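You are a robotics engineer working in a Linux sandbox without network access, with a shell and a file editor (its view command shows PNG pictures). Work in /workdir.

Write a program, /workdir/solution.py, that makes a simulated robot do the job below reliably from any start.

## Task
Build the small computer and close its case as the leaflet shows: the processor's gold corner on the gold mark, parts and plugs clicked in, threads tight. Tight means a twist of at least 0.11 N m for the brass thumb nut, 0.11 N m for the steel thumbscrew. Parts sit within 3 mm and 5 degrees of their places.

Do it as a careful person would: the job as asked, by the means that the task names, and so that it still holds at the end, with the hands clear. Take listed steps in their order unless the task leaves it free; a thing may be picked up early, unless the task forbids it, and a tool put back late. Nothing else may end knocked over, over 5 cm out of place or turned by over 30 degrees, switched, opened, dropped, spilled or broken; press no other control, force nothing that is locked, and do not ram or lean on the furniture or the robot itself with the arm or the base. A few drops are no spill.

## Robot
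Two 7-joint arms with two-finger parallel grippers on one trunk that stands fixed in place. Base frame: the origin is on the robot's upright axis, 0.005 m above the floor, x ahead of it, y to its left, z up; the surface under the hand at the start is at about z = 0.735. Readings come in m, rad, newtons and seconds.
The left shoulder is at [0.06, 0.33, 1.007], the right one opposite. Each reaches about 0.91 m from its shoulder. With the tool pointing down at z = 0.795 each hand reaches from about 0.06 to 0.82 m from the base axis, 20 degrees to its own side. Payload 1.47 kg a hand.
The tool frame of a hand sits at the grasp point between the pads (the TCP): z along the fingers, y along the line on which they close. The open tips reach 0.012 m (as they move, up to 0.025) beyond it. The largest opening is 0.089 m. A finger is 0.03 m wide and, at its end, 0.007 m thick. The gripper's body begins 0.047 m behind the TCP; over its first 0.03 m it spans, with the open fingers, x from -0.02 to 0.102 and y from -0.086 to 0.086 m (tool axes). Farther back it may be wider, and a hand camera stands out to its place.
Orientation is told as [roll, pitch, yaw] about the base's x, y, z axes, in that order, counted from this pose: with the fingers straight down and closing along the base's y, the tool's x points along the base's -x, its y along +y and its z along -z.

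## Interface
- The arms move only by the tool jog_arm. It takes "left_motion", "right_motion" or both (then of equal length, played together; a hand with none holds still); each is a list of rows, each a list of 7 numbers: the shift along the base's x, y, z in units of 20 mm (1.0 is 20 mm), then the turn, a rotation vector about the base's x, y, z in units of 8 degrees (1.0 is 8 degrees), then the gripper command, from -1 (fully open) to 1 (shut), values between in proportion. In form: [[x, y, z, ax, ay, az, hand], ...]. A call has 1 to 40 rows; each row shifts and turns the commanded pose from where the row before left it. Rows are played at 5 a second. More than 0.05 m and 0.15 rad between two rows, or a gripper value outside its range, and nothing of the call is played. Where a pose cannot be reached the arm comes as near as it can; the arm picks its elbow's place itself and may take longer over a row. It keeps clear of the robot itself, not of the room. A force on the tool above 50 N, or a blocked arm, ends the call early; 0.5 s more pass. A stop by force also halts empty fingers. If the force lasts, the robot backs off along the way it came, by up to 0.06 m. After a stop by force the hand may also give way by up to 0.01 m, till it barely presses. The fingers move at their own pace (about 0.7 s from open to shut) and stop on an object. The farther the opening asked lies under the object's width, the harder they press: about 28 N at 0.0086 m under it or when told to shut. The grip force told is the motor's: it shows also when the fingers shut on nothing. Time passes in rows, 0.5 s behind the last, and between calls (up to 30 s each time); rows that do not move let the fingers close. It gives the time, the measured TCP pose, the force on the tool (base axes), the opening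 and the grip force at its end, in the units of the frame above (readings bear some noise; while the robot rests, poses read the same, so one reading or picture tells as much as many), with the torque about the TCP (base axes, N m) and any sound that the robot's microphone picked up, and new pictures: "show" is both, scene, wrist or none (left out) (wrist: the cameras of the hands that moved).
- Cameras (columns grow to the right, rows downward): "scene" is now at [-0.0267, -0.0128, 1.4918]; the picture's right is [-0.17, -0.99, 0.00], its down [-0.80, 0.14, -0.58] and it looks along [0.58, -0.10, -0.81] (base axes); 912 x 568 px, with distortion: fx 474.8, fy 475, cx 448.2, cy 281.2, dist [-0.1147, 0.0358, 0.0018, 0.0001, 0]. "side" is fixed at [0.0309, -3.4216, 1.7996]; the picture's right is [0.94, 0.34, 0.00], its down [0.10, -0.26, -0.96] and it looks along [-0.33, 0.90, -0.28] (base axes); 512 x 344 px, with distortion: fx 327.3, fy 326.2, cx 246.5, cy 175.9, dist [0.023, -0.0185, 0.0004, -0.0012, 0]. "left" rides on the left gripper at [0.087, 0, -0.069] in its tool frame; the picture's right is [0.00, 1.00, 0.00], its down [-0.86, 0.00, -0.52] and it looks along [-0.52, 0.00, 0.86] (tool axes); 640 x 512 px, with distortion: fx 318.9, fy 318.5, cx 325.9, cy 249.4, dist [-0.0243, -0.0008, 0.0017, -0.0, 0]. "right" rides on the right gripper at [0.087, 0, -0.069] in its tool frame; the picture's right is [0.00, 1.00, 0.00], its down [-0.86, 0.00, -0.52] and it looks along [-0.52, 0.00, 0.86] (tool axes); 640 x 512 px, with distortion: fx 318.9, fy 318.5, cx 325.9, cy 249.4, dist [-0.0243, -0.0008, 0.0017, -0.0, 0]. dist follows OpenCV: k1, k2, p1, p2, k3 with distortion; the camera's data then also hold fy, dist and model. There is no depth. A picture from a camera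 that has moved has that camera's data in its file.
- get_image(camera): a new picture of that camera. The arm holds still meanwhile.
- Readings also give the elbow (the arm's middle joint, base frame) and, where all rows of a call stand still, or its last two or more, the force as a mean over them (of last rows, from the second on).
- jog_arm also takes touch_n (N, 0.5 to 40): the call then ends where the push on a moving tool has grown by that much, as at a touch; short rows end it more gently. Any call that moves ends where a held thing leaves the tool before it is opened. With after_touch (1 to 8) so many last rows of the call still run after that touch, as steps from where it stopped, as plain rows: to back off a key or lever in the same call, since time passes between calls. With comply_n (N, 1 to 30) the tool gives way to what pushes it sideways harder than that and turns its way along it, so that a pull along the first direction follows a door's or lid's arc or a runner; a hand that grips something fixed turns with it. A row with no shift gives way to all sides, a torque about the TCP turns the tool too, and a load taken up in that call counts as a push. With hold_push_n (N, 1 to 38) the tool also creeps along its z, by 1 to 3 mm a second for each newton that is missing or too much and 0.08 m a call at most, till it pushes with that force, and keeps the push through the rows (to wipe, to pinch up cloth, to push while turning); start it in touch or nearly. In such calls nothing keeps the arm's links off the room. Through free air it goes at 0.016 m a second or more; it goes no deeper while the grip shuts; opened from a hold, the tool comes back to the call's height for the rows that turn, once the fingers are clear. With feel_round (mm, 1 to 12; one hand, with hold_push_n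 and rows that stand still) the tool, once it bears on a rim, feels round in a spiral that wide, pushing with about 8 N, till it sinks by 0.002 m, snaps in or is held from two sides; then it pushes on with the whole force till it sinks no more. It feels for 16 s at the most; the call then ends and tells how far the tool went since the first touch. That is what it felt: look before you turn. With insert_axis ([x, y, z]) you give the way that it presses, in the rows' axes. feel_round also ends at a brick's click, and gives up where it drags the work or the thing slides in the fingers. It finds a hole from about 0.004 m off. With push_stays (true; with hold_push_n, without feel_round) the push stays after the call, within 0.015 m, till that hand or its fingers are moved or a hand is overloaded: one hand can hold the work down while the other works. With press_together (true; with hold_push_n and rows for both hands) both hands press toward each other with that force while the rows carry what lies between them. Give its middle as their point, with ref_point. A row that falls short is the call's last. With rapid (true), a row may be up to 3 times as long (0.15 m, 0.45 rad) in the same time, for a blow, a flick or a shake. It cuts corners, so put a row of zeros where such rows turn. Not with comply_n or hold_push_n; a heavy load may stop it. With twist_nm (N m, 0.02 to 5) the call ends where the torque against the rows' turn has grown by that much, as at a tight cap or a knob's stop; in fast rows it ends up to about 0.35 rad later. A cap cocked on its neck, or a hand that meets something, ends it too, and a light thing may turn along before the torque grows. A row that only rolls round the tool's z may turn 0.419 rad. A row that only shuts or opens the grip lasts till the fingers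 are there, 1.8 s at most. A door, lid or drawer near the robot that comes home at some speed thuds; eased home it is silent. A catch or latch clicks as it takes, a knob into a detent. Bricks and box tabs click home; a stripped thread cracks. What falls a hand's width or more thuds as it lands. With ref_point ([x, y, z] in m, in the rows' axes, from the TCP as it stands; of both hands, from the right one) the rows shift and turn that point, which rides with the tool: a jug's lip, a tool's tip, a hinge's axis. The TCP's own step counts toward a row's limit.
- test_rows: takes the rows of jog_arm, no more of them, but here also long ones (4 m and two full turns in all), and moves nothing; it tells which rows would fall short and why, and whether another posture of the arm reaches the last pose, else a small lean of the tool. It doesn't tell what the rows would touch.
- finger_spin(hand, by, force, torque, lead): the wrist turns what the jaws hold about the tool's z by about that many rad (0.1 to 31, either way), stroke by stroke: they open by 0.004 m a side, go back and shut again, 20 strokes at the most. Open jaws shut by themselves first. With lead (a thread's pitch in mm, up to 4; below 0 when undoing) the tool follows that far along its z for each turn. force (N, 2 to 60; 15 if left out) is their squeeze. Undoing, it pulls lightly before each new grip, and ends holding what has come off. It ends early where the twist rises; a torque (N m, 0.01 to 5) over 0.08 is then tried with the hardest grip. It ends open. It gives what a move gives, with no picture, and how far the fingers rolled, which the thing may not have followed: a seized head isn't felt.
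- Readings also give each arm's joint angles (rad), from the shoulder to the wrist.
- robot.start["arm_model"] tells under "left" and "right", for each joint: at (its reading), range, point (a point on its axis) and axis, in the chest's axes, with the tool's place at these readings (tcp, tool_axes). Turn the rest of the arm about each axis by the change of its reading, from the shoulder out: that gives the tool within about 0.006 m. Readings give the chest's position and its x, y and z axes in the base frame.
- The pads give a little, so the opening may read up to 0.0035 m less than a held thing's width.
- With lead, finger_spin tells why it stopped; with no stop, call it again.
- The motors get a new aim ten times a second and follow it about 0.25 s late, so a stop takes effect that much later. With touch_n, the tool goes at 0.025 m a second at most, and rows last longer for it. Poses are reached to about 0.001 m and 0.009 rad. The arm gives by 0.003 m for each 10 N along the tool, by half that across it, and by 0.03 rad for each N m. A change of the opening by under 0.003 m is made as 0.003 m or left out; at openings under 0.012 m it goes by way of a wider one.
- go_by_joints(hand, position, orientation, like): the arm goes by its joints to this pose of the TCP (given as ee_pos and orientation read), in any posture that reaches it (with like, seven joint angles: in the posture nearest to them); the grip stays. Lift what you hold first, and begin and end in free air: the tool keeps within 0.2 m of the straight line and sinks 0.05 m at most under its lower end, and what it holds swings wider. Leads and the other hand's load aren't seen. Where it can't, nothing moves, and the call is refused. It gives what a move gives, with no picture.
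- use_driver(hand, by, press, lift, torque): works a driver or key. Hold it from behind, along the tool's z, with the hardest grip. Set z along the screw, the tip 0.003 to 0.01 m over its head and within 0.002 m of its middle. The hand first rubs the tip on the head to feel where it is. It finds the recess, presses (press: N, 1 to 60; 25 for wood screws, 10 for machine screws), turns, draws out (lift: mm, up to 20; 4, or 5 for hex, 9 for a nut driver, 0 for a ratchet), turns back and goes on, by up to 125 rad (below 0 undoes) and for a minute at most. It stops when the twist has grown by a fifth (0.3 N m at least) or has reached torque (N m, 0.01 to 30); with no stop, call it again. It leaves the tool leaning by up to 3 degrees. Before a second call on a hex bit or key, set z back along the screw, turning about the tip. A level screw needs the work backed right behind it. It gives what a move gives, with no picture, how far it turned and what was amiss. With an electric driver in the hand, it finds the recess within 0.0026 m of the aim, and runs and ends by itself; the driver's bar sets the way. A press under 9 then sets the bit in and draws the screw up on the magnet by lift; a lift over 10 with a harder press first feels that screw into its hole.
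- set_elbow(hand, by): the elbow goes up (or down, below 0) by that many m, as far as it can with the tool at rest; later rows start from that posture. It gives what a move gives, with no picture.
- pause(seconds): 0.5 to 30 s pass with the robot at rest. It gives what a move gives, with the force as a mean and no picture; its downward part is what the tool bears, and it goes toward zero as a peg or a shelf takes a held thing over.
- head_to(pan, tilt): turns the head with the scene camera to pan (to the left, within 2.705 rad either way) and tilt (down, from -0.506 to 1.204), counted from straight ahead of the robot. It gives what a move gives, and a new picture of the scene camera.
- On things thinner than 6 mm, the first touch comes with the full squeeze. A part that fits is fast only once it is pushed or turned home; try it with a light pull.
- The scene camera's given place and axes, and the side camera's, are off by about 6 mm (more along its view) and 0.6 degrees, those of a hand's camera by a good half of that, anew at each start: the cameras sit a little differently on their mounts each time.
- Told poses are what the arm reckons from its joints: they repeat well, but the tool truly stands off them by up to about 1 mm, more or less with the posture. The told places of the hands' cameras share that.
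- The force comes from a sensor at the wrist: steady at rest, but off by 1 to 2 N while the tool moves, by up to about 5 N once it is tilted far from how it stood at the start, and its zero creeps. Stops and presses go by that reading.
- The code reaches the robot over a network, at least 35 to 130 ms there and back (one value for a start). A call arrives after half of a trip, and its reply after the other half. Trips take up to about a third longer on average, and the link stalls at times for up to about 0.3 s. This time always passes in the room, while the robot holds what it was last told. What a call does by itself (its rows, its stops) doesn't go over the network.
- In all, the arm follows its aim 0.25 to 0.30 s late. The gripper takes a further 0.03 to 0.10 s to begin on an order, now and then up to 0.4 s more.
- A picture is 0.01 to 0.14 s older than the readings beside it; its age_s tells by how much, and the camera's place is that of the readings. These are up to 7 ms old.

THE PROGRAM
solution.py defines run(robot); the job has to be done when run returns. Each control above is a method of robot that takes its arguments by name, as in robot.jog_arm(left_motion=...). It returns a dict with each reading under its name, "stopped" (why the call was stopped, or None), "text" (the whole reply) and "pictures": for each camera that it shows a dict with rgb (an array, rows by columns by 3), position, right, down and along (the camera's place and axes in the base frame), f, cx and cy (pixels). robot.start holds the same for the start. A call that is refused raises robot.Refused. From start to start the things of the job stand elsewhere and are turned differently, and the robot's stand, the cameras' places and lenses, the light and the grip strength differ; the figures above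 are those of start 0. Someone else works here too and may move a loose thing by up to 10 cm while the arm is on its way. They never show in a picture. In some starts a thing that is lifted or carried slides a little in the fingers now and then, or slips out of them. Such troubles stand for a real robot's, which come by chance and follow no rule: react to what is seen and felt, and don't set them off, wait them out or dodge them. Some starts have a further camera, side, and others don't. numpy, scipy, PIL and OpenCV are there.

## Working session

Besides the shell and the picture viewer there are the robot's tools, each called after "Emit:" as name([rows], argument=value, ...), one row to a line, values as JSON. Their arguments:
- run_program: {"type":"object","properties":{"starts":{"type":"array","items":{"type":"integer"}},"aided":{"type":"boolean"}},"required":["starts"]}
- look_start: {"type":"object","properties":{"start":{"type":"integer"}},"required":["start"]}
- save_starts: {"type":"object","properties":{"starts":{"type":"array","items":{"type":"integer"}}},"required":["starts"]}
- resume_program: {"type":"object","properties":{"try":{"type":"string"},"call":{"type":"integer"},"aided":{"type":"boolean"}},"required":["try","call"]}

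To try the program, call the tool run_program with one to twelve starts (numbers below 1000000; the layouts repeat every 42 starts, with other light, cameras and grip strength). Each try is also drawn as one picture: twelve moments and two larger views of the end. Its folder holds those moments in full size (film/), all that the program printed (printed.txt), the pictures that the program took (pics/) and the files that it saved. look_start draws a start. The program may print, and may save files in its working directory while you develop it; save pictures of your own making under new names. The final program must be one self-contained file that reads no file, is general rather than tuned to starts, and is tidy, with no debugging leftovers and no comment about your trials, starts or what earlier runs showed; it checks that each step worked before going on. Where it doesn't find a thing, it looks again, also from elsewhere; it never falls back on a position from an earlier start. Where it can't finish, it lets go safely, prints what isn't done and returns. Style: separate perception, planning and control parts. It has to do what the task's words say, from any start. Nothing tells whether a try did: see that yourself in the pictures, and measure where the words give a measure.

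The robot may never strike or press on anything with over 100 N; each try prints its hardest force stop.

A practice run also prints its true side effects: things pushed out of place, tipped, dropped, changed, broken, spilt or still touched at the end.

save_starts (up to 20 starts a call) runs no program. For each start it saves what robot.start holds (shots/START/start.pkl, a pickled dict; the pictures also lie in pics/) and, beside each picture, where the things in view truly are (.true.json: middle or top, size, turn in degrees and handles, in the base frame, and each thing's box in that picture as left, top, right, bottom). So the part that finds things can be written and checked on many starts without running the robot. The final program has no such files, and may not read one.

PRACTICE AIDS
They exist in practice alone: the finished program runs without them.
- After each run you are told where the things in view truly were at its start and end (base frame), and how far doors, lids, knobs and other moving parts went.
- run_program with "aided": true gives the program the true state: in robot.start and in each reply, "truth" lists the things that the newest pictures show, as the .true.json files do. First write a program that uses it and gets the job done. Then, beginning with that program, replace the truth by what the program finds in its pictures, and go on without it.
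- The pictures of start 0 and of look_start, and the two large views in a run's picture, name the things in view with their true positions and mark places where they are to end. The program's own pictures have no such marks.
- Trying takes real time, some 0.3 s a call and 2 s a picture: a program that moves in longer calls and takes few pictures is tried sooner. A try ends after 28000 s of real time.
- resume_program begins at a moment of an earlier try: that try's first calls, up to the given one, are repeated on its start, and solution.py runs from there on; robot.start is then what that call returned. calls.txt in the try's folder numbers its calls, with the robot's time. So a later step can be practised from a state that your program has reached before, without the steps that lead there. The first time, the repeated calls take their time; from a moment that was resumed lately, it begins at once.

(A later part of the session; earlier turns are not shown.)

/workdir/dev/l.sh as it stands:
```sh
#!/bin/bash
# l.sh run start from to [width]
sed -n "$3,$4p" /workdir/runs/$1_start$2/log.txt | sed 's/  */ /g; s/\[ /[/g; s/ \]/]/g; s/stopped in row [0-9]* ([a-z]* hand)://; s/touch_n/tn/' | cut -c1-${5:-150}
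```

```bash
cd /workdir && dev/l.sh 027 94 1650 1690 170 | grep -v "anchor\|follow"; dev/l.sh 027 92 1432 1446 170; grep -n "^\(80[5-9]\|81[0-9]\)" runs/027_start92/calls.txt | head -3 | cut -c1-200; cat dev/devlog.py | head -40
```

```text
 #1303 t=2400.3 L jog p [474.3 205.3 972.7] err [-0.3 0.2 -0.2] F [1.4 -0.9 -0.8] w 35.5 
 #1306 t=2401.6 L jog p [474.5 205.7 974.] err [-0.5 0.2 0.5] F [1.6 -1.1 -0.7] w 35.5 
 #1307 t=2404.2 L jog {'tn': 6} p [474.6 181.6 947.4] err [-0.5 -0.2 -0.3] F [1.8 -0.9 -0.8] w 35.5 
 #1308 t=2405.2 L jog p [474.6 181.7 947.4] err [-0.5 -0.1 -0.3] F [1.8 -0.9 -0.8] w 17.5 
 #1309 t=2407.0 R jog p [457.4 136.2 931.1] err [0.2 0.1 0.1] F [-0.6 0.6 -0.1] w 16.1 
 #1310 t=2408.4 R jog p [456.6 61.6 1012.1] err [-0.4 -0.5 -0.3] F [-0.8 0.7 0.] w 16.1 
 seat cost 1.36 open 35.9 [668.8 -76.8 902.5 180. -26.1 11.9]
 #1311 t=2412.4 R go_ p [399.7 -429.8 1130.4] err [-0.3 0.2 0.4] F [-0.5 1. -0.2] w 16.1 q [-0.21 -0.4 -0.06 1.96 -0.02 1.57 -0.26]
 #1312 t=2414.2 L go_ p [598.9 111.7 967.8] err [-0.1 -0.5 0.5] F [0.6 -0.5 -0.9] w 17.5 q [0.36 0.32 -0.1 1.67 0.39 1.11 -0.26]
 #1313 t=2415.7 L go_ p [651.4 41.9 942.2] err [0.5 0.4 0.5] F [0.4 -0.3 -0.9] w 17.5 q [0.62 0.55 -0.23 1.42 0.14 1.02 0.33]
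 #1314 t=2417.2 L go_ p [668.8 -76.8 938.8] err [0. -0. 0.] F [0.8 0. -0.7] w 17.5 q [0.92 0.79 -0.39 1.16 -0.09 0.93 0.93]
 #1315 t=2418.8 L jog {'tn': 8} p [668.5 -76.8 918.6] err [-0.3 -0. -0.2] F [0.9 -0.2 -0.8] w 17.5 
 #1316 t=2419.8 R jog p [400.1 -429.7 1130.1] err [0.1 0.3 0.1] F [-0.5 0.8 -0.3] w 0.0 
 #1317 t=2424.5 R go_ p [555.6 -204. 993.7] err [0.1 0.6 -0.1] F [-0.5 0.8 0.] w 0.0 q [-0.09 -0.12 0.08 2.37 1.42 0.83 2.85]
 watch 
 over seat [-1.15 0.54 16.42 0.52 -0.41 -0.08]
 #1320 t=2426.7 L jog p [669.2 -76.7 912.5] err [-0. -0.2 0.2] F [0.9 0. -0.6] w 17.5 
 #1321 t=2428.6 L jog {'tn': 3} p [668.6 -77.1 906.6] err [-0.7 -0.6 7.8] F [0.6 -0.4 -2.7] w 17.5  TOUCH 
 down? [-0.87 -0.26 4.59 0.26 0.1 -0.09]
 #1322 t=2434.6 L jog p [670.1 -75.4 909.4] err [1.7 0.6 6.5] F [1.7 -0.7 2.5] w 17.5 
 wiggled 0.6 [1.32 0.62 7.43 -0.41 -0.3 0.1] [-0.02 0. 0.01]
 #1323 t=2435.8 L jog p [670.7 -75.1 911.4] err [0.6 0.3 2.] F [1. -0.5 -1.] w 17.5 
 #1324 t=2441.9 L jog p [669.3 -75.8 909.8] err [0.9 0.2 2.1] F [1.2 -0.5 -0.5] w 17.5 
 wiggled 1.2 [0.25 0.68 7.8 0. -0.01 0.07] [0.02 0.1 0.03]
 #1325 t=2443.1 L jog p [669.9 -75. 912.] err [0.6 0.8 2.2] F [0.7 -0.7 -0.6] w 17.5 
 FELT right thumbscrew [0.99 1.33 10.01 0. -0.01 0.07]
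 #1326 t=2447.4 R go_ p [399.8 -430.5 1130.4] err [-0.2 -0.5 0.4] F [-0.8 0.9 -0.6] w 0.0 q [-0.2 -0.4 -0.07 1.96 -0.03 1.57 -0.26]
 #1327 t=2451.2 L jog p [673.7 -68.3 911.7] err [0.4 1.3 2.9] F [1.9 -1.2 0.4] w 17.5 
 #1328 t=2452.4 L jog p [674.1 -67.5 913.9] err [0.4 0.9 2.2] F [1.2 -0.9 -0.9] w 17.5 
 #1329 t=2454.2 L jog {'tn': 4} p [674. -67.3 921.7] err [0.3 1.1 2.] F [1. -0.5 -0.7] w 17.5 
FAILED <run_path>.Failed: the right thumbscrew did not take its thread
PART right thumbscrew cpu 286
 #1330 t=2455.5 L jog {'tn': 14} p [673.9 -67.5 932.3] err [0.2 0.9 2.6] F [1.2 -0.5 -0.9] w 17.5 
 seat cost 1.36 open 35.9 [669.3 -76.5 902. 179.4 -25.9 12.2]
 #1331 t=2467.3 L jog p [673.6 -68.3 942.3] err [-0.1 0. 2.6] F [1. -0.7 -0.8] w 17.5 
 #1332 t=2469.3 L go_ p [667.1 -71.6 978.8] err [0.4 -0. -0.6] F [1.2 -0.8 -0.7] w 17.5 q [0.61 0.79 -0.05 0.93 0.04 1.19 -0.01]
 #1333 t=2471.2 L go_ p [669.1 -76.7 938.1] err [-0.1 -0.1 -0.2] F [0.8 -0.1 -0.7] w 17.5 q [0.95 0.79 -0.44 1.18 -0.03 0.92 0.9]
 pressed 17 [-0.2 -0.1 16.7] [0.07 0.01 0.01] sank 0.3 over floor 5.2 False
 #1180 t=2183.3 L jog p [714.8 85.1 827.9] err [5.4 -2.8 21.5] F [-2. 0.7 21.9] w 3.2 
 pressed 22 [-2. 1. 22.1] [0.07 0.1 -0.01] sank 0.7 over floor 4.5 False
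 #1181 t=2184.8 L jog p [713.3 85.6 827.2] err [6.4 -3.5 26.5] F [-2.5 0.5 27.5] w 3.2 
 pressed 27 [-2.5 0.8 27.7] [0.11 0.26 -0.04] sank 0.7 over floor 3.8 False
 #1182 t=2186.4 L jog p [713.1 85.8 827.2] err [8.8 -4.1 31.8] F [-2.1 0. 31.9] w 3.2 
 pressed 32 [-2.1 0.3 32.1] [0.09 0.19 -0.02] sank -0.0 over floor 3.8 False
 #1183 t=2188.4 L jog p [712.9 85.9 828.2] err [11.3 -4.4 38.4] F [-2.4 0.6 4.5] w 3.2  the arm was blocked 
 pressed 37 [-2.4 0.9 4.7] [0.12 0.24 -0.01] sank -1.0 over floor 4.8 False
 #1184 t=2192.3 L jog p [711.9 85.7 828.2] err [12.6 -5.4 38.3] F [-1.9 0.4 4.4] w 3.2  the arm was blocked 
 pressed 42 [-1.9 0.7 4.6] [0.11 0.23 0.] sank -0.0 over floor 4.8 False
 #1185 t=2193.6 L jog p [711.9 85.6 828.2] err [-0. -0.1 0.] F [-2.3 0.5 4.1] w 3.2 
 follow sound card near 0.40 far 0.63 c 0.44 n 421 moved [-8.42 -0.23 -1.82 -0.15 9.78 0.17]
 #1188 t=2196.1 L jog {'tn': 5} p [712. 86. 834.6] err [0.1 0.3 -1.9] F [-0.2 0.1 -0.3] w 3.2 
 #1189 t=2197.5 L jog p [711.8 86.1 832.] err [-0.2 0.1 -2.6] F [0.1 -0.2 -0.3] w 3.2 
805:805 1511.5 s go_by_joints
806:806 1511.6 s get_image
807:807 1513.5 s go_by_joints
import pickle, time, traceback, os, sys
cv2.setNumThreads(1)
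LOG=open('log.txt','w')
np.set_printoptions(precision=2,suppress=True,linewidth=200,legacy='1.25')
def log(*a): print(*a,file=LOG,flush=True)
NCALL=[0]; TAG=['survey']
PLAIN=('time','stopped','text','pictures','short','truth','chest position','chest axes','head pan, tilt')
def pp(T): return np.r_[T[:3,3]*1e3,Rotation.from_matrix(T[:3,:3]).as_euler('xyz',degrees=True)].round(1)
def tw(A,B): return (twist_between(A,B)*np.repeat((1e3,1/DEG),3)).round(2)
def log_call(hand,control,aim,arguments,reply):
    NCALL[0]+=1
    extra={k:v for k,v in reply.items() if k not in PLAIN and not k.startswith(('left_','right_','stopped','stops so')) and 'joints allow' not in k}
    opts={k:v for k,v in arguments.items() if k not in('hand','position','orientation','like','insert_axis') and 'motion' not in k}
    if 'like' in arguments and np.abs(hand.joints-arguments['like']).max()>0.12: extra['UNLIKE']=(hand.joints-arguments['like']).round(2).tolist()
    log('      #%d t=%.1f'%(NCALL[0],reply['time']),hand.side[0].upper(),control[:3],opts or '','p',(hand.T[:3,3]*1e3).round(1),'err',None if aim is None else ((hand.T-aim)[:3,3]*1e3).round(1),'F',hand.force.round(1),'w %.1f'%(hand.width*1e3),(reply['stopped'] or '').replace('the force on the tool changed by as much as was asked','TOUCH').split('; the commanded')[0],extra or '',*(['q',hand.joints] if 'like' in arguments else []))
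def save_view(v,hand):
    NCALL[0]+=1; v.n=NCALL[0]
    pickle.dump(dict(touch=None,rgb=v.rgb,told=v.told,K=v.K,dist=v.dist,tool=hand.T,width=hand.width,side=hand.side,q=hand.joints,tag=TAG[0],blinds=[getattr(v.blinds,n) for n in Shape.FIELDS]),open('v_%03d_%s_%s.pkl'%(NCALL[0],hand.side,TAG[0]),'wb'))
def note_fit(scene,part,fit,views):
    if views: pickle.dump(dict(part=part.name,guess=part.T,T=fit.T,views=[(v.n,v.T) for v in views],things=[t.T for t in scene.things]),open('f_%03d_%s%s.pkl'%(NCALL[0],TAG[0],'' if isinstance(part,Part) else '_holder'),'wb'))
def note_trace(B,part,pairs,views):
    pickle.dump(dict(part=part.name,former=B.overview.T,pairs=[(a.n,b.n) for a,b in pairs],views=[v.n for v in views],things=[(t.T,getattr(t,'home',None),getattr(t,'seated',0),t.misses) for t in B.scene.things]),open('t_%03d_%s.pkl'%(NCALL[0],TAG[0]),'wb'))
```

```bash
cd /workdir && cat src/a_geometry.py src/b_solids.py
```

```text
import collections
import functools
import itertools
import warnings
from collections.abc import Callable
from dataclasses import dataclass

import cv2
import numpy as np
from scipy import ndimage
from scipy.optimize import least_squares
from scipy.sparse.csgraph import dijkstra
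from scipy.spatial.distance import cdist
from scipy.spatial.transform import Rotation

MM = 1e-3
DEG = np.pi / 180
X, Y, Z = np.eye(3)


# ======================================================================================
# Geometry: poses are 4 x 4 matrices, lengths are in metres
# ======================================================================================

def unit(v):
    return v / np.maximum(np.linalg.norm(v, axis=-1, keepdims=True), 1e-12)


def wrap(angle):
    return (angle + np.pi) % (2 * np.pi) - np.pi


def pose(rotation=None, position=(0, 0, 0)):
    T = np.eye(4)
    if rotation is not None:
        T[:3, :3] = rotation
    T[:3, 3] = position
    return T


def shift(x=0.0, y=0.0, z=0.0):
    return pose(position=(x, y, z))


def shift_mm(x=0.0, y=0.0, z=0.0):
    return shift(x * MM, y * MM, z * MM)


def turn(rotvec):
    return pose(cv2.Rodrigues(np.asarray(rotvec, float))[0])


def inverse(T):
    return pose(T[:3, :3].T, -T[:3, :3].T @ T[:3, 3])


def rigid(T):
    """The pose without the rounding errors that long chains of products gather."""
    return pose(Rotation.from_matrix(T[:3, :3]).as_matrix(), T[:3, 3])


def apply(T, points):
    """Points moved by a pose, or by each of an array of poses."""
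    return np.asarray(points) @ np.swapaxes(T[..., :3, :3], -1, -2) + (T[:3, 3] if T.ndim == 2 else T[:, None, :3, 3])


def rotvec_of(T):
    return Rotation.from_matrix(T[:3, :3]).as_rotvec()


def step_between(A, B):
    """The shift and the turn, in the base's axes, that lead from one pose to another."""
    return np.r_[B[:3, 3] - A[:3, 3], rotvec_of(B @ inverse(A))]


def stepped(T, step):
    return pose((turn(step[3:]) @ T)[:3, :3], T[:3, 3] + step[:3])


def yaw_of(T):
    return np.arctan2(T[1, 0], T[0, 0])


def flat_pose(x, y, z, yaw):
    return shift(x, y, z) @ turn(Z * yaw)


def halfway(A, B):
    return pose((A @ turn(rotvec_of(inverse(A) @ B) / 2))[:3, :3], (A[:3, 3] + B[:3, 3]) / 2)


def gap(A, B):
    """Distance and angle between two poses."""
    return np.linalg.norm(A[:3, 3] - B[:3, 3]), np.linalg.norm(rotvec_of(inverse(A) @ B))


def axis_rotations(axis, angles):
    """One rotation matrix about the axis for each angle."""
    K = np.cross(np.eye(3), axis)
    angles = np.asarray(angles)[..., None, None]
    return np.eye(3) + np.sin(angles) * K + (1 - np.cos(angles)) * (K @ K)


def angle_about(axis, a, b):
    """The angle about the axis that turns a toward b."""
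    return np.arctan2(np.cross(a, b) @ axis, np.sum(a * b, -1) - (a @ axis) * (b @ axis))


def facing(along, toward, position=(0, 0, 0)):
    """The pose whose z is `along` and whose x leans to `toward`."""
    z = unit(np.asarray(along, float))
    y = unit(np.cross(z, toward))
    return pose(np.array([np.cross(y, z), y, z]).T, position)


def bearing(azimuth, tilt=90):
    """The direction that leans from straight up toward an azimuth, both in degrees."""
    return (turn(Z * azimuth * DEG) @ turn(Y * tilt * DEG))[:3, 2]
@dataclass
class Solid:
    """A box, or a cylinder along its own z. Only sharp ones are fitted; only hard ones collide."""
    T: np.ndarray
    half: np.ndarray
    colour: tuple
    round: bool = False
    sharp: bool = True
    hard: bool = True


def span(middle, size):
    return middle - size / 2, middle + size / 2


def box(x, y, z, colour, **flags):
    """A box from its extents in mm; a single number is a size about zero."""
    low, high = np.array([span(0, e) if np.isscalar(e) else sorted(e) for e in (x, y, z)]).T * MM
    return [Solid(shift(*(low + high) / 2), (high - low) / 2, colour, **flags)]


def rod(x, y, z, diameter, colour, **flags):
    return box(span(x, diameter), span(y, diameter), z, colour, round=True, **flags)


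def well(x, y, z, wall, colour, **flags):
    """Four walls round an opening."""
    wide = (y[0] - wall, y[1] + wall)
    return (box((x[0] - wall, x[0]), wide, z, colour, **flags) + box((x[1], x[1] + wall), wide, z, colour, **flags)
            + box(x, (wide[0], y[0]), z, colour, **flags) + box(x, (y[1], wide[1]), z, colour, **flags))


def moved(T, solids):
    return [Solid(T @ s.T, s.half, s.colour, s.round, s.sharp, s.hard) for s in solids]


class Shape:
    """A set of solids, held as arrays for casting rays and measuring clearances."""
    FIELDS = ("T", "half", "colour", "round", "sharp", "hard")
    CORNERS = np.array(list(itertools.product((-1, 1), repeat=3)))

    def __init__(self, T, half, colour, is_round, sharp, hard):
        self.T, self.half, self.colour, self.round, self.sharp, self.hard = T, half, colour, is_round, sharp, hard
        self.R, self.centre, self.radius = T[:, :3, :3], T[:, :3, 3], np.linalg.norm(half, axis=1)

    @classmethod
    def of(cls, *groups):
        return cls(*(np.array([getattr(s, name) for group in groups for s in group]) for name in cls.FIELDS))

    @classmethod
    def join(cls, shapes):
        return cls(*(np.concatenate([getattr(s, name) for s in shapes]) for name in cls.FIELDS))

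    def __len__(self):
        return len(self.T)

    def __getitem__(self, which):
        return Shape(*(getattr(self, name)[which] for name in self.FIELDS))

    def at(self, T):
        return Shape(T @ self.T, self.half, self.colour, self.round, self.sharp, self.hard)

    def corners(self):
        return (np.einsum("nij,nkj->nki", self.R, self.half[:, None] * self.CORNERS) + self.centre[:, None]).reshape(-1, 3)

    def inner_points(self, count):
        """Points scattered through the solids, and the solid of each."""
        random, volume = np.random.default_rng(0), np.prod(self.half + MM, 1)
        solids = random.choice(len(self), count, p=volume / volume.sum())
        offsets = self.half[solids] * random.uniform(-0.8, 0.8, (count, 3))
        return self.centre[solids] + np.einsum("nij,nj->ni", self.R[solids], offsets), solids

    def bounds(self):
        """The one box, along the frame's axes, that holds all the solids."""
        corners = self.corners() / MM
        return Shape.of(box(*zip(corners.min(0), corners.max(0)), self.colour[0], sharp=False))

    def distance(self, points):
        """How far each point is from the nearest solid, taken as a box."""
        beyond = np.array([np.abs(points @ axis - np.sum(self.centre.T * axis, 0)) - half for axis, half in zip(self.R.T, self.half.T)])
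        return (np.sqrt(np.sum(np.maximum(beyond, 0) ** 2, 0)) + np.minimum(beyond.max(0), 0)).min(-1)

    def cast(self, origin, rays):
        """For each unit ray: the distance to the first solid, its index (-1: none) and the normal there."""
        toward = self.centre - origin
        beyond = np.sum(toward ** 2, 1) - self.radius ** 2
        ray, solid = np.nonzero(rays @ toward.T >= np.where(beyond > 0, np.sqrt(np.abs(beyond)), -np.inf))
        start, half, is_round = -np.einsum("nji,nj->ni", self.R, toward)[solid], self.half[solid], self.round[solid]
        way = np.einsum("nji,nj->ni", self.R[solid], rays[ray]) + 1e-12
        middle, extent = -start / way, half / np.abs(way)
        o, d = start[is_round, :2], way[is_round, :2]
        speed = np.sum(d * d, 1)
        nearest = -np.sum(o * d, 1) / speed
        chord = nearest ** 2 - (np.sum(o * o, 1) - half[is_round, 0] ** 2) / speed
        middle[is_round, :2] = nearest[:, None]
        extent[is_round, :2] = (np.sign(chord) * np.sqrt(np.abs(chord)))[:, None]
        enter = middle - extent
        near = enter.max(1)
        hits = np.flatnonzero((near < (middle + extent).min(1)) & (near > 0))
        hits = hits[np.argsort(-near[hits])]
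        first = np.full(len(rays), -1)
        first[ray[hits]] = hits
        found = first >= 0
        first = first[found]
        face = enter[first].argmax(1)
        local = -np.sign(way[first]) * np.eye(3)[face]
        curved = is_round[first] & (face < 2)
        local[curved] = unit((start[first] + way[first] * near[first, None]) * (1, 1, 0))[curved]
        distance, index, normal = np.full(len(rays), np.inf), np.full(len(rays), -1), np.zeros((len(rays), 3))
        distance[found], index[found] = near[first], solid[first]
        normal[found] = np.einsum("nij,nj->ni", self.R[solid[first]], local)
        return distance, index, normal

    def outline(self, eye, spacing):
        """Points on the edges of the sharp solids, spaced by an angle from the eye: place, tangent, solid."""
        points, tangents, owners = [], [], []
        for i in np.flatnonzero(self.sharp):
            half, seen_from = self.half[i], self.R[i].T @ (eye - self.centre[i])
            step = spacing * max(np.linalg.norm(seen_from), 0.08)
            along = [(np.arange(n) + 0.5) / n * 2 - 1 if n else np.zeros(0) for n in (2 * half / step + 0.3).astype(int)]
            if self.round[i]:
                angles = np.linspace(0, 2 * np.pi, max(8, int(2 * np.pi * half[0] / step)), endpoint=False)
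                grazing = np.arctan2(seen_from[1], seen_from[0]) \
                    + np.array([-1, 1]) * np.arccos(min(1, half[0] / (np.hypot(*seen_from[:2]) + 1e-9)))
                a = np.r_[angles, angles, np.repeat(grazing, len(along[2]))]
                p = np.c_[np.cos(a), np.sin(a), np.r_[np.repeat((-1, 1), len(angles)), along[2], along[2]]]
                t = np.where((np.abs(p[:, 2:]) == 1), p[:, [1, 0, 2]] * (-1, 1, 0), Z)
            else:
                axis = np.repeat(np.arange(3), [4 * len(a) for a in along])
                p = np.c_[np.repeat(np.concatenate(along), 4), np.tile(self.CORNERS[:4, 1:], (len(axis) // 4, 1))]
                p, t = np.take_along_axis(p, (np.arange(3) - axis[:, None]) % 3, 1), np.eye(3)[axis]
            points.append((p * half) @ self.R[i].T + self.centre[i])
            tangents.append(t @ self.R[i].T)
            owners.append(np.full(len(p), i))
        return np.concatenate(points), np.concatenate(tangents), np.concatenate(owners)

    def clearance(self, other, enough=0.03):
        """A lower bound of the distance to another shape (below 0: they overlap), by separating axes."""
        offset = np.einsum("bji,abj->abi", other.R, self.centre[:, None] - other.centre)
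        rough = np.linalg.norm(np.maximum(np.abs(offset) - other.half, 0), axis=2) - self.radius[:, None]
        a, b = np.nonzero((rough < enough) & self.hard[:, None] & other.hard)
        if not len(a):
            return enough
        A, B = self.R[a].transpose(0, 2, 1), other.R[b].transpose(0, 2, 1)
        axes = np.concatenate([A, B, unit(np.cross(A[:, :, None], B[:, None]).reshape(-1, 9, 3) + 1e-7)], 1)

        def extent(R, half, is_round):
            parts = np.abs(axes @ R) * half[:, None]
            return np.where(is_round[:, None], np.hypot(parts[..., 0], parts[..., 1]), parts[..., :2].sum(2)) + parts[..., 2]

        apart = np.abs(np.einsum("nki,ni->nk", axes, self.centre[a] - other.centre[b])) \
            - extent(self.R[a], self.half[a], self.round[a]) - extent(other.R[b], other.half[b], other.round[b])
        return min(enough, apart.max(1).min())
```

```bash
cd /workdir && ls src dev && wc -l src/*.py && cat build.sh && cat src/c2_parts.py
```

```text
dev:
C0.pkl
ba.py
base0.py
carries.py
carries2.py
case2.py
clicks.py
collect1.py
collect2.py
devlog.py
dry.sh
ev.py
exp.py
exp_ref.py
fake.py
felt.py
fits.py
full.py
keep.sh
l.sh
lab.py
m_case.txt
m_case2.txt
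map.py
meas.py
q.sh
ref.pkl
refan.py
rep.py
show.sh
sum.py
sum_survey.py
t_clicks.py
t_dry.py
t_fan.py
t_far.py
t_far2.py
t_grips.py
t_orient.py
t_proc.py
t_room.py
t_round.py
t_seat.py
t_spots.py
t_survey.py
t_where.py
tools.py
tune.py
tune_parts.out
tune_parts.py
views.py
x_stiff.py

src:
a_geometry.py
b_solids.py
c0_gripper.py
c1_shapes.py
c2_parts.py
d_vision.py
e_detect.py
ee_trace.py
f_scene.py
k_kinematics.py
m_paths.py
n_grasps.py
r_hand.py
s_skills.py
t_job.py
   118 src/a_geometry.py
   153 src/b_solids.py
    34 src/c0_gripper.py
   115 src/c1_shapes.py
   161 src/c2_parts.py
   214 src/d_vision.py
   177 src/e_detect.py
    86 src/ee_trace.py
   298 src/f_scene.py
    90 src/k_kinematics.py
   138 src/m_paths.py
   346 src/n_grasps.py
   167 src/r_hand.py
   638 src/s_skills.py
    28 src/t_job.py
  2763 total
#!/bin/bash
# usage: build.sh [dev-main.py] ; FINAL=1 strips #DEV lines
cd /workdir
python3 - "$@" <<'P'
import sys,glob,os
parts=[open(f).read().rstrip('\n') for f in sorted(glob.glob('src/*.py'))]
if os.environ.get('FINAL'):
    text='\n'.join(l for l in '\n\n\n'.join(parts).split('\n') if not l.endswith('#DEV'))+'\n'
else:
    text='\n\n\n'.join(parts+[open(f).read() for f in ['dev/devlog.py']+sys.argv[1:]])
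open('solution.py','w').write(text); compile(text,'solution.py','exec')
P
@dataclass(eq=False)
class Grip:
    """A pose of the tool in a part's frame, the part's width between the pads, and the side that the tool slants in from."""
    T: np.ndarray
    width: float
    cost: float = 0.0
    slant: tuple = (0, 0, 0)

    def backed(self, distance):
        return shift(*distance * unit(self.slant - self.T[:3, 2])) @ self.T


@dataclass(eq=False)
class Thing:
    name: str
    shape: Shape
    tilts: tuple = ((0, 0),)     # for each face that it can lie on: the degrees by which it is tipped about x, then y
    twins: tuple = (np.eye(4),)  # the turns that leave it looking the same
    T: np.ndarray = None

    def __post_init__(self):
        self.bounds = self.shape.bounds()
        hard = HOOD_BULK if self.shape is HOOD else self.shape[self.shape.hard]
        self.bulk = hard if len(hard) < 5 else self.bounds
        self.middle, self.size = self.bounds.centre[0], self.bounds.radius[0]
        self.rests = [self.tipped(*tilt) for tilt in self.tilts]
        self.misses = []  # the poses at which the fingers did not get hold of it

    @property
    def placed(self):
        return self.shape.at(self.T)

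    @property
    def centre(self):
        return apply(self.T, self.middle)

    def tipped(self, about_x, about_y):
        """The pose in which it touches a level, with its middle over the origin."""
        T = turn(Y * about_y * DEG) @ turn(X * about_x * DEG) @ shift(*-self.middle)
        return shift(z=-self.shape.at(T).corners()[:, 2].min()) @ T

    def slant(self, T, poses):
        """By how much a pose is tipped against the nearest of some others."""
        return np.arccos(min(1, np.max(np.array(poses)[:, 2, :3] @ np.array(self.twins)[:, :3, :3] @ T[2, :3])))

    def leanings(self):
        """A spread of the poses that it can take only by leaning on something."""
        poses = list(self.rests)
        for T in itertools.starmap(self.tipped, itertools.product(range(0, 180, 10), range(0, 360, 10))):
            if self.slant(T, poses) > 26 * DEG:
                poses.append(T)
        return poses[len(self.rests):]


@dataclass(eq=False)
class Part(Thing):
    seat: np.ndarray = None      # where it belongs, in the case's frame
    depth: float = 0.0           # how far above its seat it meets the rim
    standoff: float = 0.0        # how far in front of its seat it is brought down, to keep off the rear wall
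    drop: float = 0.0            # how far above its seat the fingers may have to let it go
    rest: float = 0.0            # how far above its seat it rests until it is clicked in or screwed down
    most: float = 42             # the hardest push that is tried for its click, in newtons
    pitch: float = 0.0           # of its thread, in mm
    grips: tuple = ()            # grips that can seat it
    spare_grips: tuple = ()      # grips that can only lift it
    presses: tuple = ()          # ways of setting the finger tips on its top
    home: tuple = None           # the name of the thing that holds it, and its pose there
    origin: tuple = None         # the home that it was taken from, and may have slipped back into
    berth: np.ndarray = None     # for a plug on its lead: where it can lie, in the case's frame
    meeting: np.ndarray = None   # for a plug: where it changes hands, in the case's frame
    detour: tuple = None         # for a plug: by how many mm its way bends, to clear the case and keep the lead slack
    astray: bool = False         # whether it has left the place where it was last seen
    evidence: tuple = 0          # how much speaks for each of the ways round that only its markings tell apart
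    engaged: bool = False        # whether it was found to be on its thread already
    attempts: int = 0
    seated: bool = False

    @property
    def clicks(self):
        return self.rest > 0 and not self.pitch


def pinch(tips, along, closing, width, cost=0.0, slant=(0, 0, 0)):
    """The two grips, one for each side of the camera, that put the finger tips at a point (mm)."""
    tcp = np.array(tips) * MM - along * tip_reach(width * MM)
    return [Grip(facing(along, side * np.cross(closing, along), tcp), width * MM, cost, slant) for side in (1, -1)]


def top_pinch(tips, closing, width, slant=(0, 0, 0)):
    """Grips from straight above, and leaning ones that let the arm reach further."""
    ways = [(-Z, 0)] + [(unit(side * np.cross(closing, Z) - Z), 0.4) for side in (-0.4, 0.4)]
    return [grip for along, cost in ways for grip in pinch(tips + (8 + 3 * cost) * Z + 8 * along, along, closing, width, cost, slant)]


def turns(count, axis=Z, height=0):
    return [shift_mm(z=height) @ turn(axis * 2 * np.pi * k / count) @ shift_mm(z=-height) for k in range(count)]


def plug(name, shape, socket, berth, meeting, detour, grips, spare_grips):
    """A plug that lies on the power supply; the places are in mm."""
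    berth = shift_mm(*berth) @ turn(X * -90 * DEG)
    return Part(name, shape, ((90, 0), (-90, 0)), seat=shift_mm(*socket, 17.3), depth=9.4 * MM, rest=3.7 * MM,
                grips=grips, spare_grips=spare_grips, home=("case", berth), berth=berth,
                meeting=shift_mm(*meeting) @ turn(X * -55 * DEG), detour=detour)


FAN_TURNS = [face @ side for face in turns(2) for side in turns(4, X, 30)]
CELL_TURNS = [face @ side for face in turns(2) for side in turns(12, X, 10)]


def parts_in_order():
    """The parts in the order of the leaflet."""
    upright, overturned, on_sides = (0, 0), (180, 0), ((90, 0), (-90, 0))
    processor = Part("processor", PROCESSOR, (upright, overturned), seat=shift_mm(-2.8, 54, 21.7), depth=3.2 * MM, drop=2.4 * MM,
                     grips=pinch((0, 0, 2), -Z, Y, 38) + pinch((0, 0, 2), -Z, X, 38) + pinch((11, 0, 6.2), -bearing(180, 20), Y, 38, 3)
                     + [grip for z in (2, 3.5) for azimuth in (45, 135) for grip in pinch((0, 0, z), -Z, bearing(azimuth), 55.5, z)],
                     home=("tray", shift_mm(z=16)))
    cooler = Part("cooler", COOLER, (upright, overturned, (90, 0)), seat=shift_mm(-3, 53.8, 27), depth=12.2 * MM, twins=turns(2),
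                  grips=top_pinch(24 * Z, Y, 58) + pinch((0, 0, 24), -Z, X, 58, 0.3))
    nuts = [Part(f"{name} thumb nut", NUT, ((0, 82.7), overturned), seat=shift_mm(x, y, 29.7), depth=10.9 * MM, rest=5 * MM, pitch=0.7,
                 twins=turns(12), grips=pinch((0, 0, 39.5), -Z, Y, 18) + pinch((6.5, 0, 43), -bearing(180, 15), Y, 18, 1),
                 spare_grips=pinch((3, 0, 18), X, Y, 8) + pinch((2.5, 0, 2), bearing(0, 97.3), Y, 8, 0.3) + pinch((5, 0, 52), X, Y, 18, 0.3))
            for name, (x, y) in zip(("rear", "front"), STUD_PLACES)]
    cell = Part("clock cell", CELL, ((0, 90),), seat=shift_mm(-86, 77, 15.5), depth=8.2 * MM, rest=3.5 * MM, most=27, twins=turns(2),
                grips=pinch((0, 0, 11.5), -Z, X, 3.2) + pinch((0, 0, 15), -Z, X, 3.2, 1),
                spare_grips=pinch((1.6, 0, -2), X, Y, 20, 1), home=("tray", shift_mm(0, -57, 4)))
    sink = Part("heat sink", HEAT_SINK, (upright, overturned, (90, 0), (0, 90)), seat=shift_mm(-60, 130, 17), depth=3.3 * MM, rest=1.5 * MM,
                twins=turns(2), presses=pinch((0, 0, 19.7), -Z, X, 0),
                grips=[grip for aside in (0, 12) for way in (Y, X) for grip in pinch(8 * Z + aside * np.cross(way, Z), -Z, way, 32, aside / 6)])
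    memory = [Part(f"{name} memory module", MEMORY, (*on_sides, overturned), seat=shift_mm(-2.9, y + 0.25, 15.3), depth=18.2 * MM, rest=3.7 * MM,
                   grips=top_pinch(19 * Z, Y, 6.8), presses=pinch((0, 0, 34), -Z, X, 0) + pinch((0, 0, 34), -Z, Y, 0),
                   home=("card holder", shift_mm(0, place, 4.5)), evidence=(30, 0, 0, 0))
              for name, y, place in (("left", 2, 25), ("right", -22, 63))]
    cards = [Part(name, shape, ((90, -8.7), (-90, -0.7), (0, 90)), seat=shift_mm(62, y, 16), depth=8.3 * MM, rest=1.5 * MM,
                  grips=[grip for x, z, lean in ((-2, 48, 0), (0, 49, 14), (2, 50, 25))
                         for grip in pinch((x, 0, z), -bearing(180, lean), Y, 1.6, lean / 10)],
                  spare_grips=pinch((-30, 0, 30), X, Y, 1.6, 0.5), standoff=10 * MM,
                  presses=pinch((-2, 0, 64.3), -Z, X, 0), home=("card holder", shift_mm(0, place, 4.5)))
             for name, shape, y, place in (("sound card", SOUND_CARD, 111, -60), ("network card", NETWORK_CARD, 151, -14))]
    fan = Part("case fan", FAN, ((0, -90), upright), seat=shift_mm(99.7, 28, 50), depth=24 * MM, rest=1.5 * MM, standoff=8 * MM,
               grips=[grip for x, z, lean in ((-13, 45, 5), (-11, 43, 17), (-9, 42, 30))
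                      for grip in pinch((x, 0, z), -bearing(180, lean), Y, 60, lean / 60)],
               spare_grips=[Grip(way @ grip.T, grip.width) for way in FAN_TURNS for grip in pinch((-2, 0, 24), -X, Y, 60)],
               presses=pinch((-4, 0, 60), -Z, Y, 0) + pinch((-3, 0, 61), -bearing(180, 10), X, 0))
    plugs = [plug("data plug", DATA_PLUG, (-60, -50), (6.5, -159, 49.3), (-54, -115, 67), (12, 0, 1),
                  top_pinch((-10, 0, 19), Y, 8.3, -0.7 * X), pinch((0, 2.2, 0), Y, X, 15.7) + pinch((0, -0.8, 2), Y, X, 15.7, 4)),
             plug("power plug", POWER_PLUG, (22.2, -48.6), (57, -159, 50.7), (20, -115, 62), (2, 0, 7),
                  top_pinch((-4, 0, 14), Y, 10.6, -0.7 * X),
                  pinch((31, 3.3, 14.6), Y, Z, 29.3) + pinch((33, 1.8, 14.6), unit(Y + 0.14 * X), Z, 29.3, 2.5))]
    disks = [Part(f"{name} disk", DISK, ((0, 90),), seat=shift_mm(x, y, 11.8), depth=36.2 * MM, rest=1.5 * MM, twins=turns(2),
                  grips=top_pinch(78 * Z, X, 7), presses=pinch((0, 0, 100), -Z, Y, 0), home=("disk holder", shift_mm(place, 0, 5)))
             for name, (x, y), place in zip(("rear", "middle", "front"), BAY_PLACES, (-40, 0, 40))]
    hood = Part("hood", HOOD, seat=shift_mm(2, 2, 5), depth=118 * MM, grips=top_pinch((-10, 0, 128), X, 17.4))
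    screws = [Part(f"{name} thumbscrew", SCREW, ((0, 90), (0, 59), overturned), seat=shift_mm(x, y, 115), depth=8.3 * MM, rest=3.9 * MM,
                   pitch=0.8, twins=turns(12),
                   grips=[grip for x, z, lean, cost in ((0, 13.5, 0, 0), (0, 17.3, 0, 0.2), (0, 18.5, 0, 0.8), (6.5, 18, 26, 1), (6.5, 20.5, 26, 1.5))
                          for grip in pinch((x, 0, z), -bearing(180, lean), Y, 18, cost)],
                   spare_grips=pinch((6, 0, 0.3), X, Y, 18) + pinch((4, 0, 26), X, Y, 18) + pinch((0, 0, 7), Z, Y, 3.5)
                   + pinch((4, 0, -8.7), X, Y, 3.5) + pinch((10, 0, 20), bearing(0, 121), Y, 18))
              for name, (x, y) in zip(("left", "right"), SCREW_PLACES)]
    return [processor, cooler, *nuts, cell, sink, *memory, *cards, fan, *plugs, *disks, hood, *screws]
```

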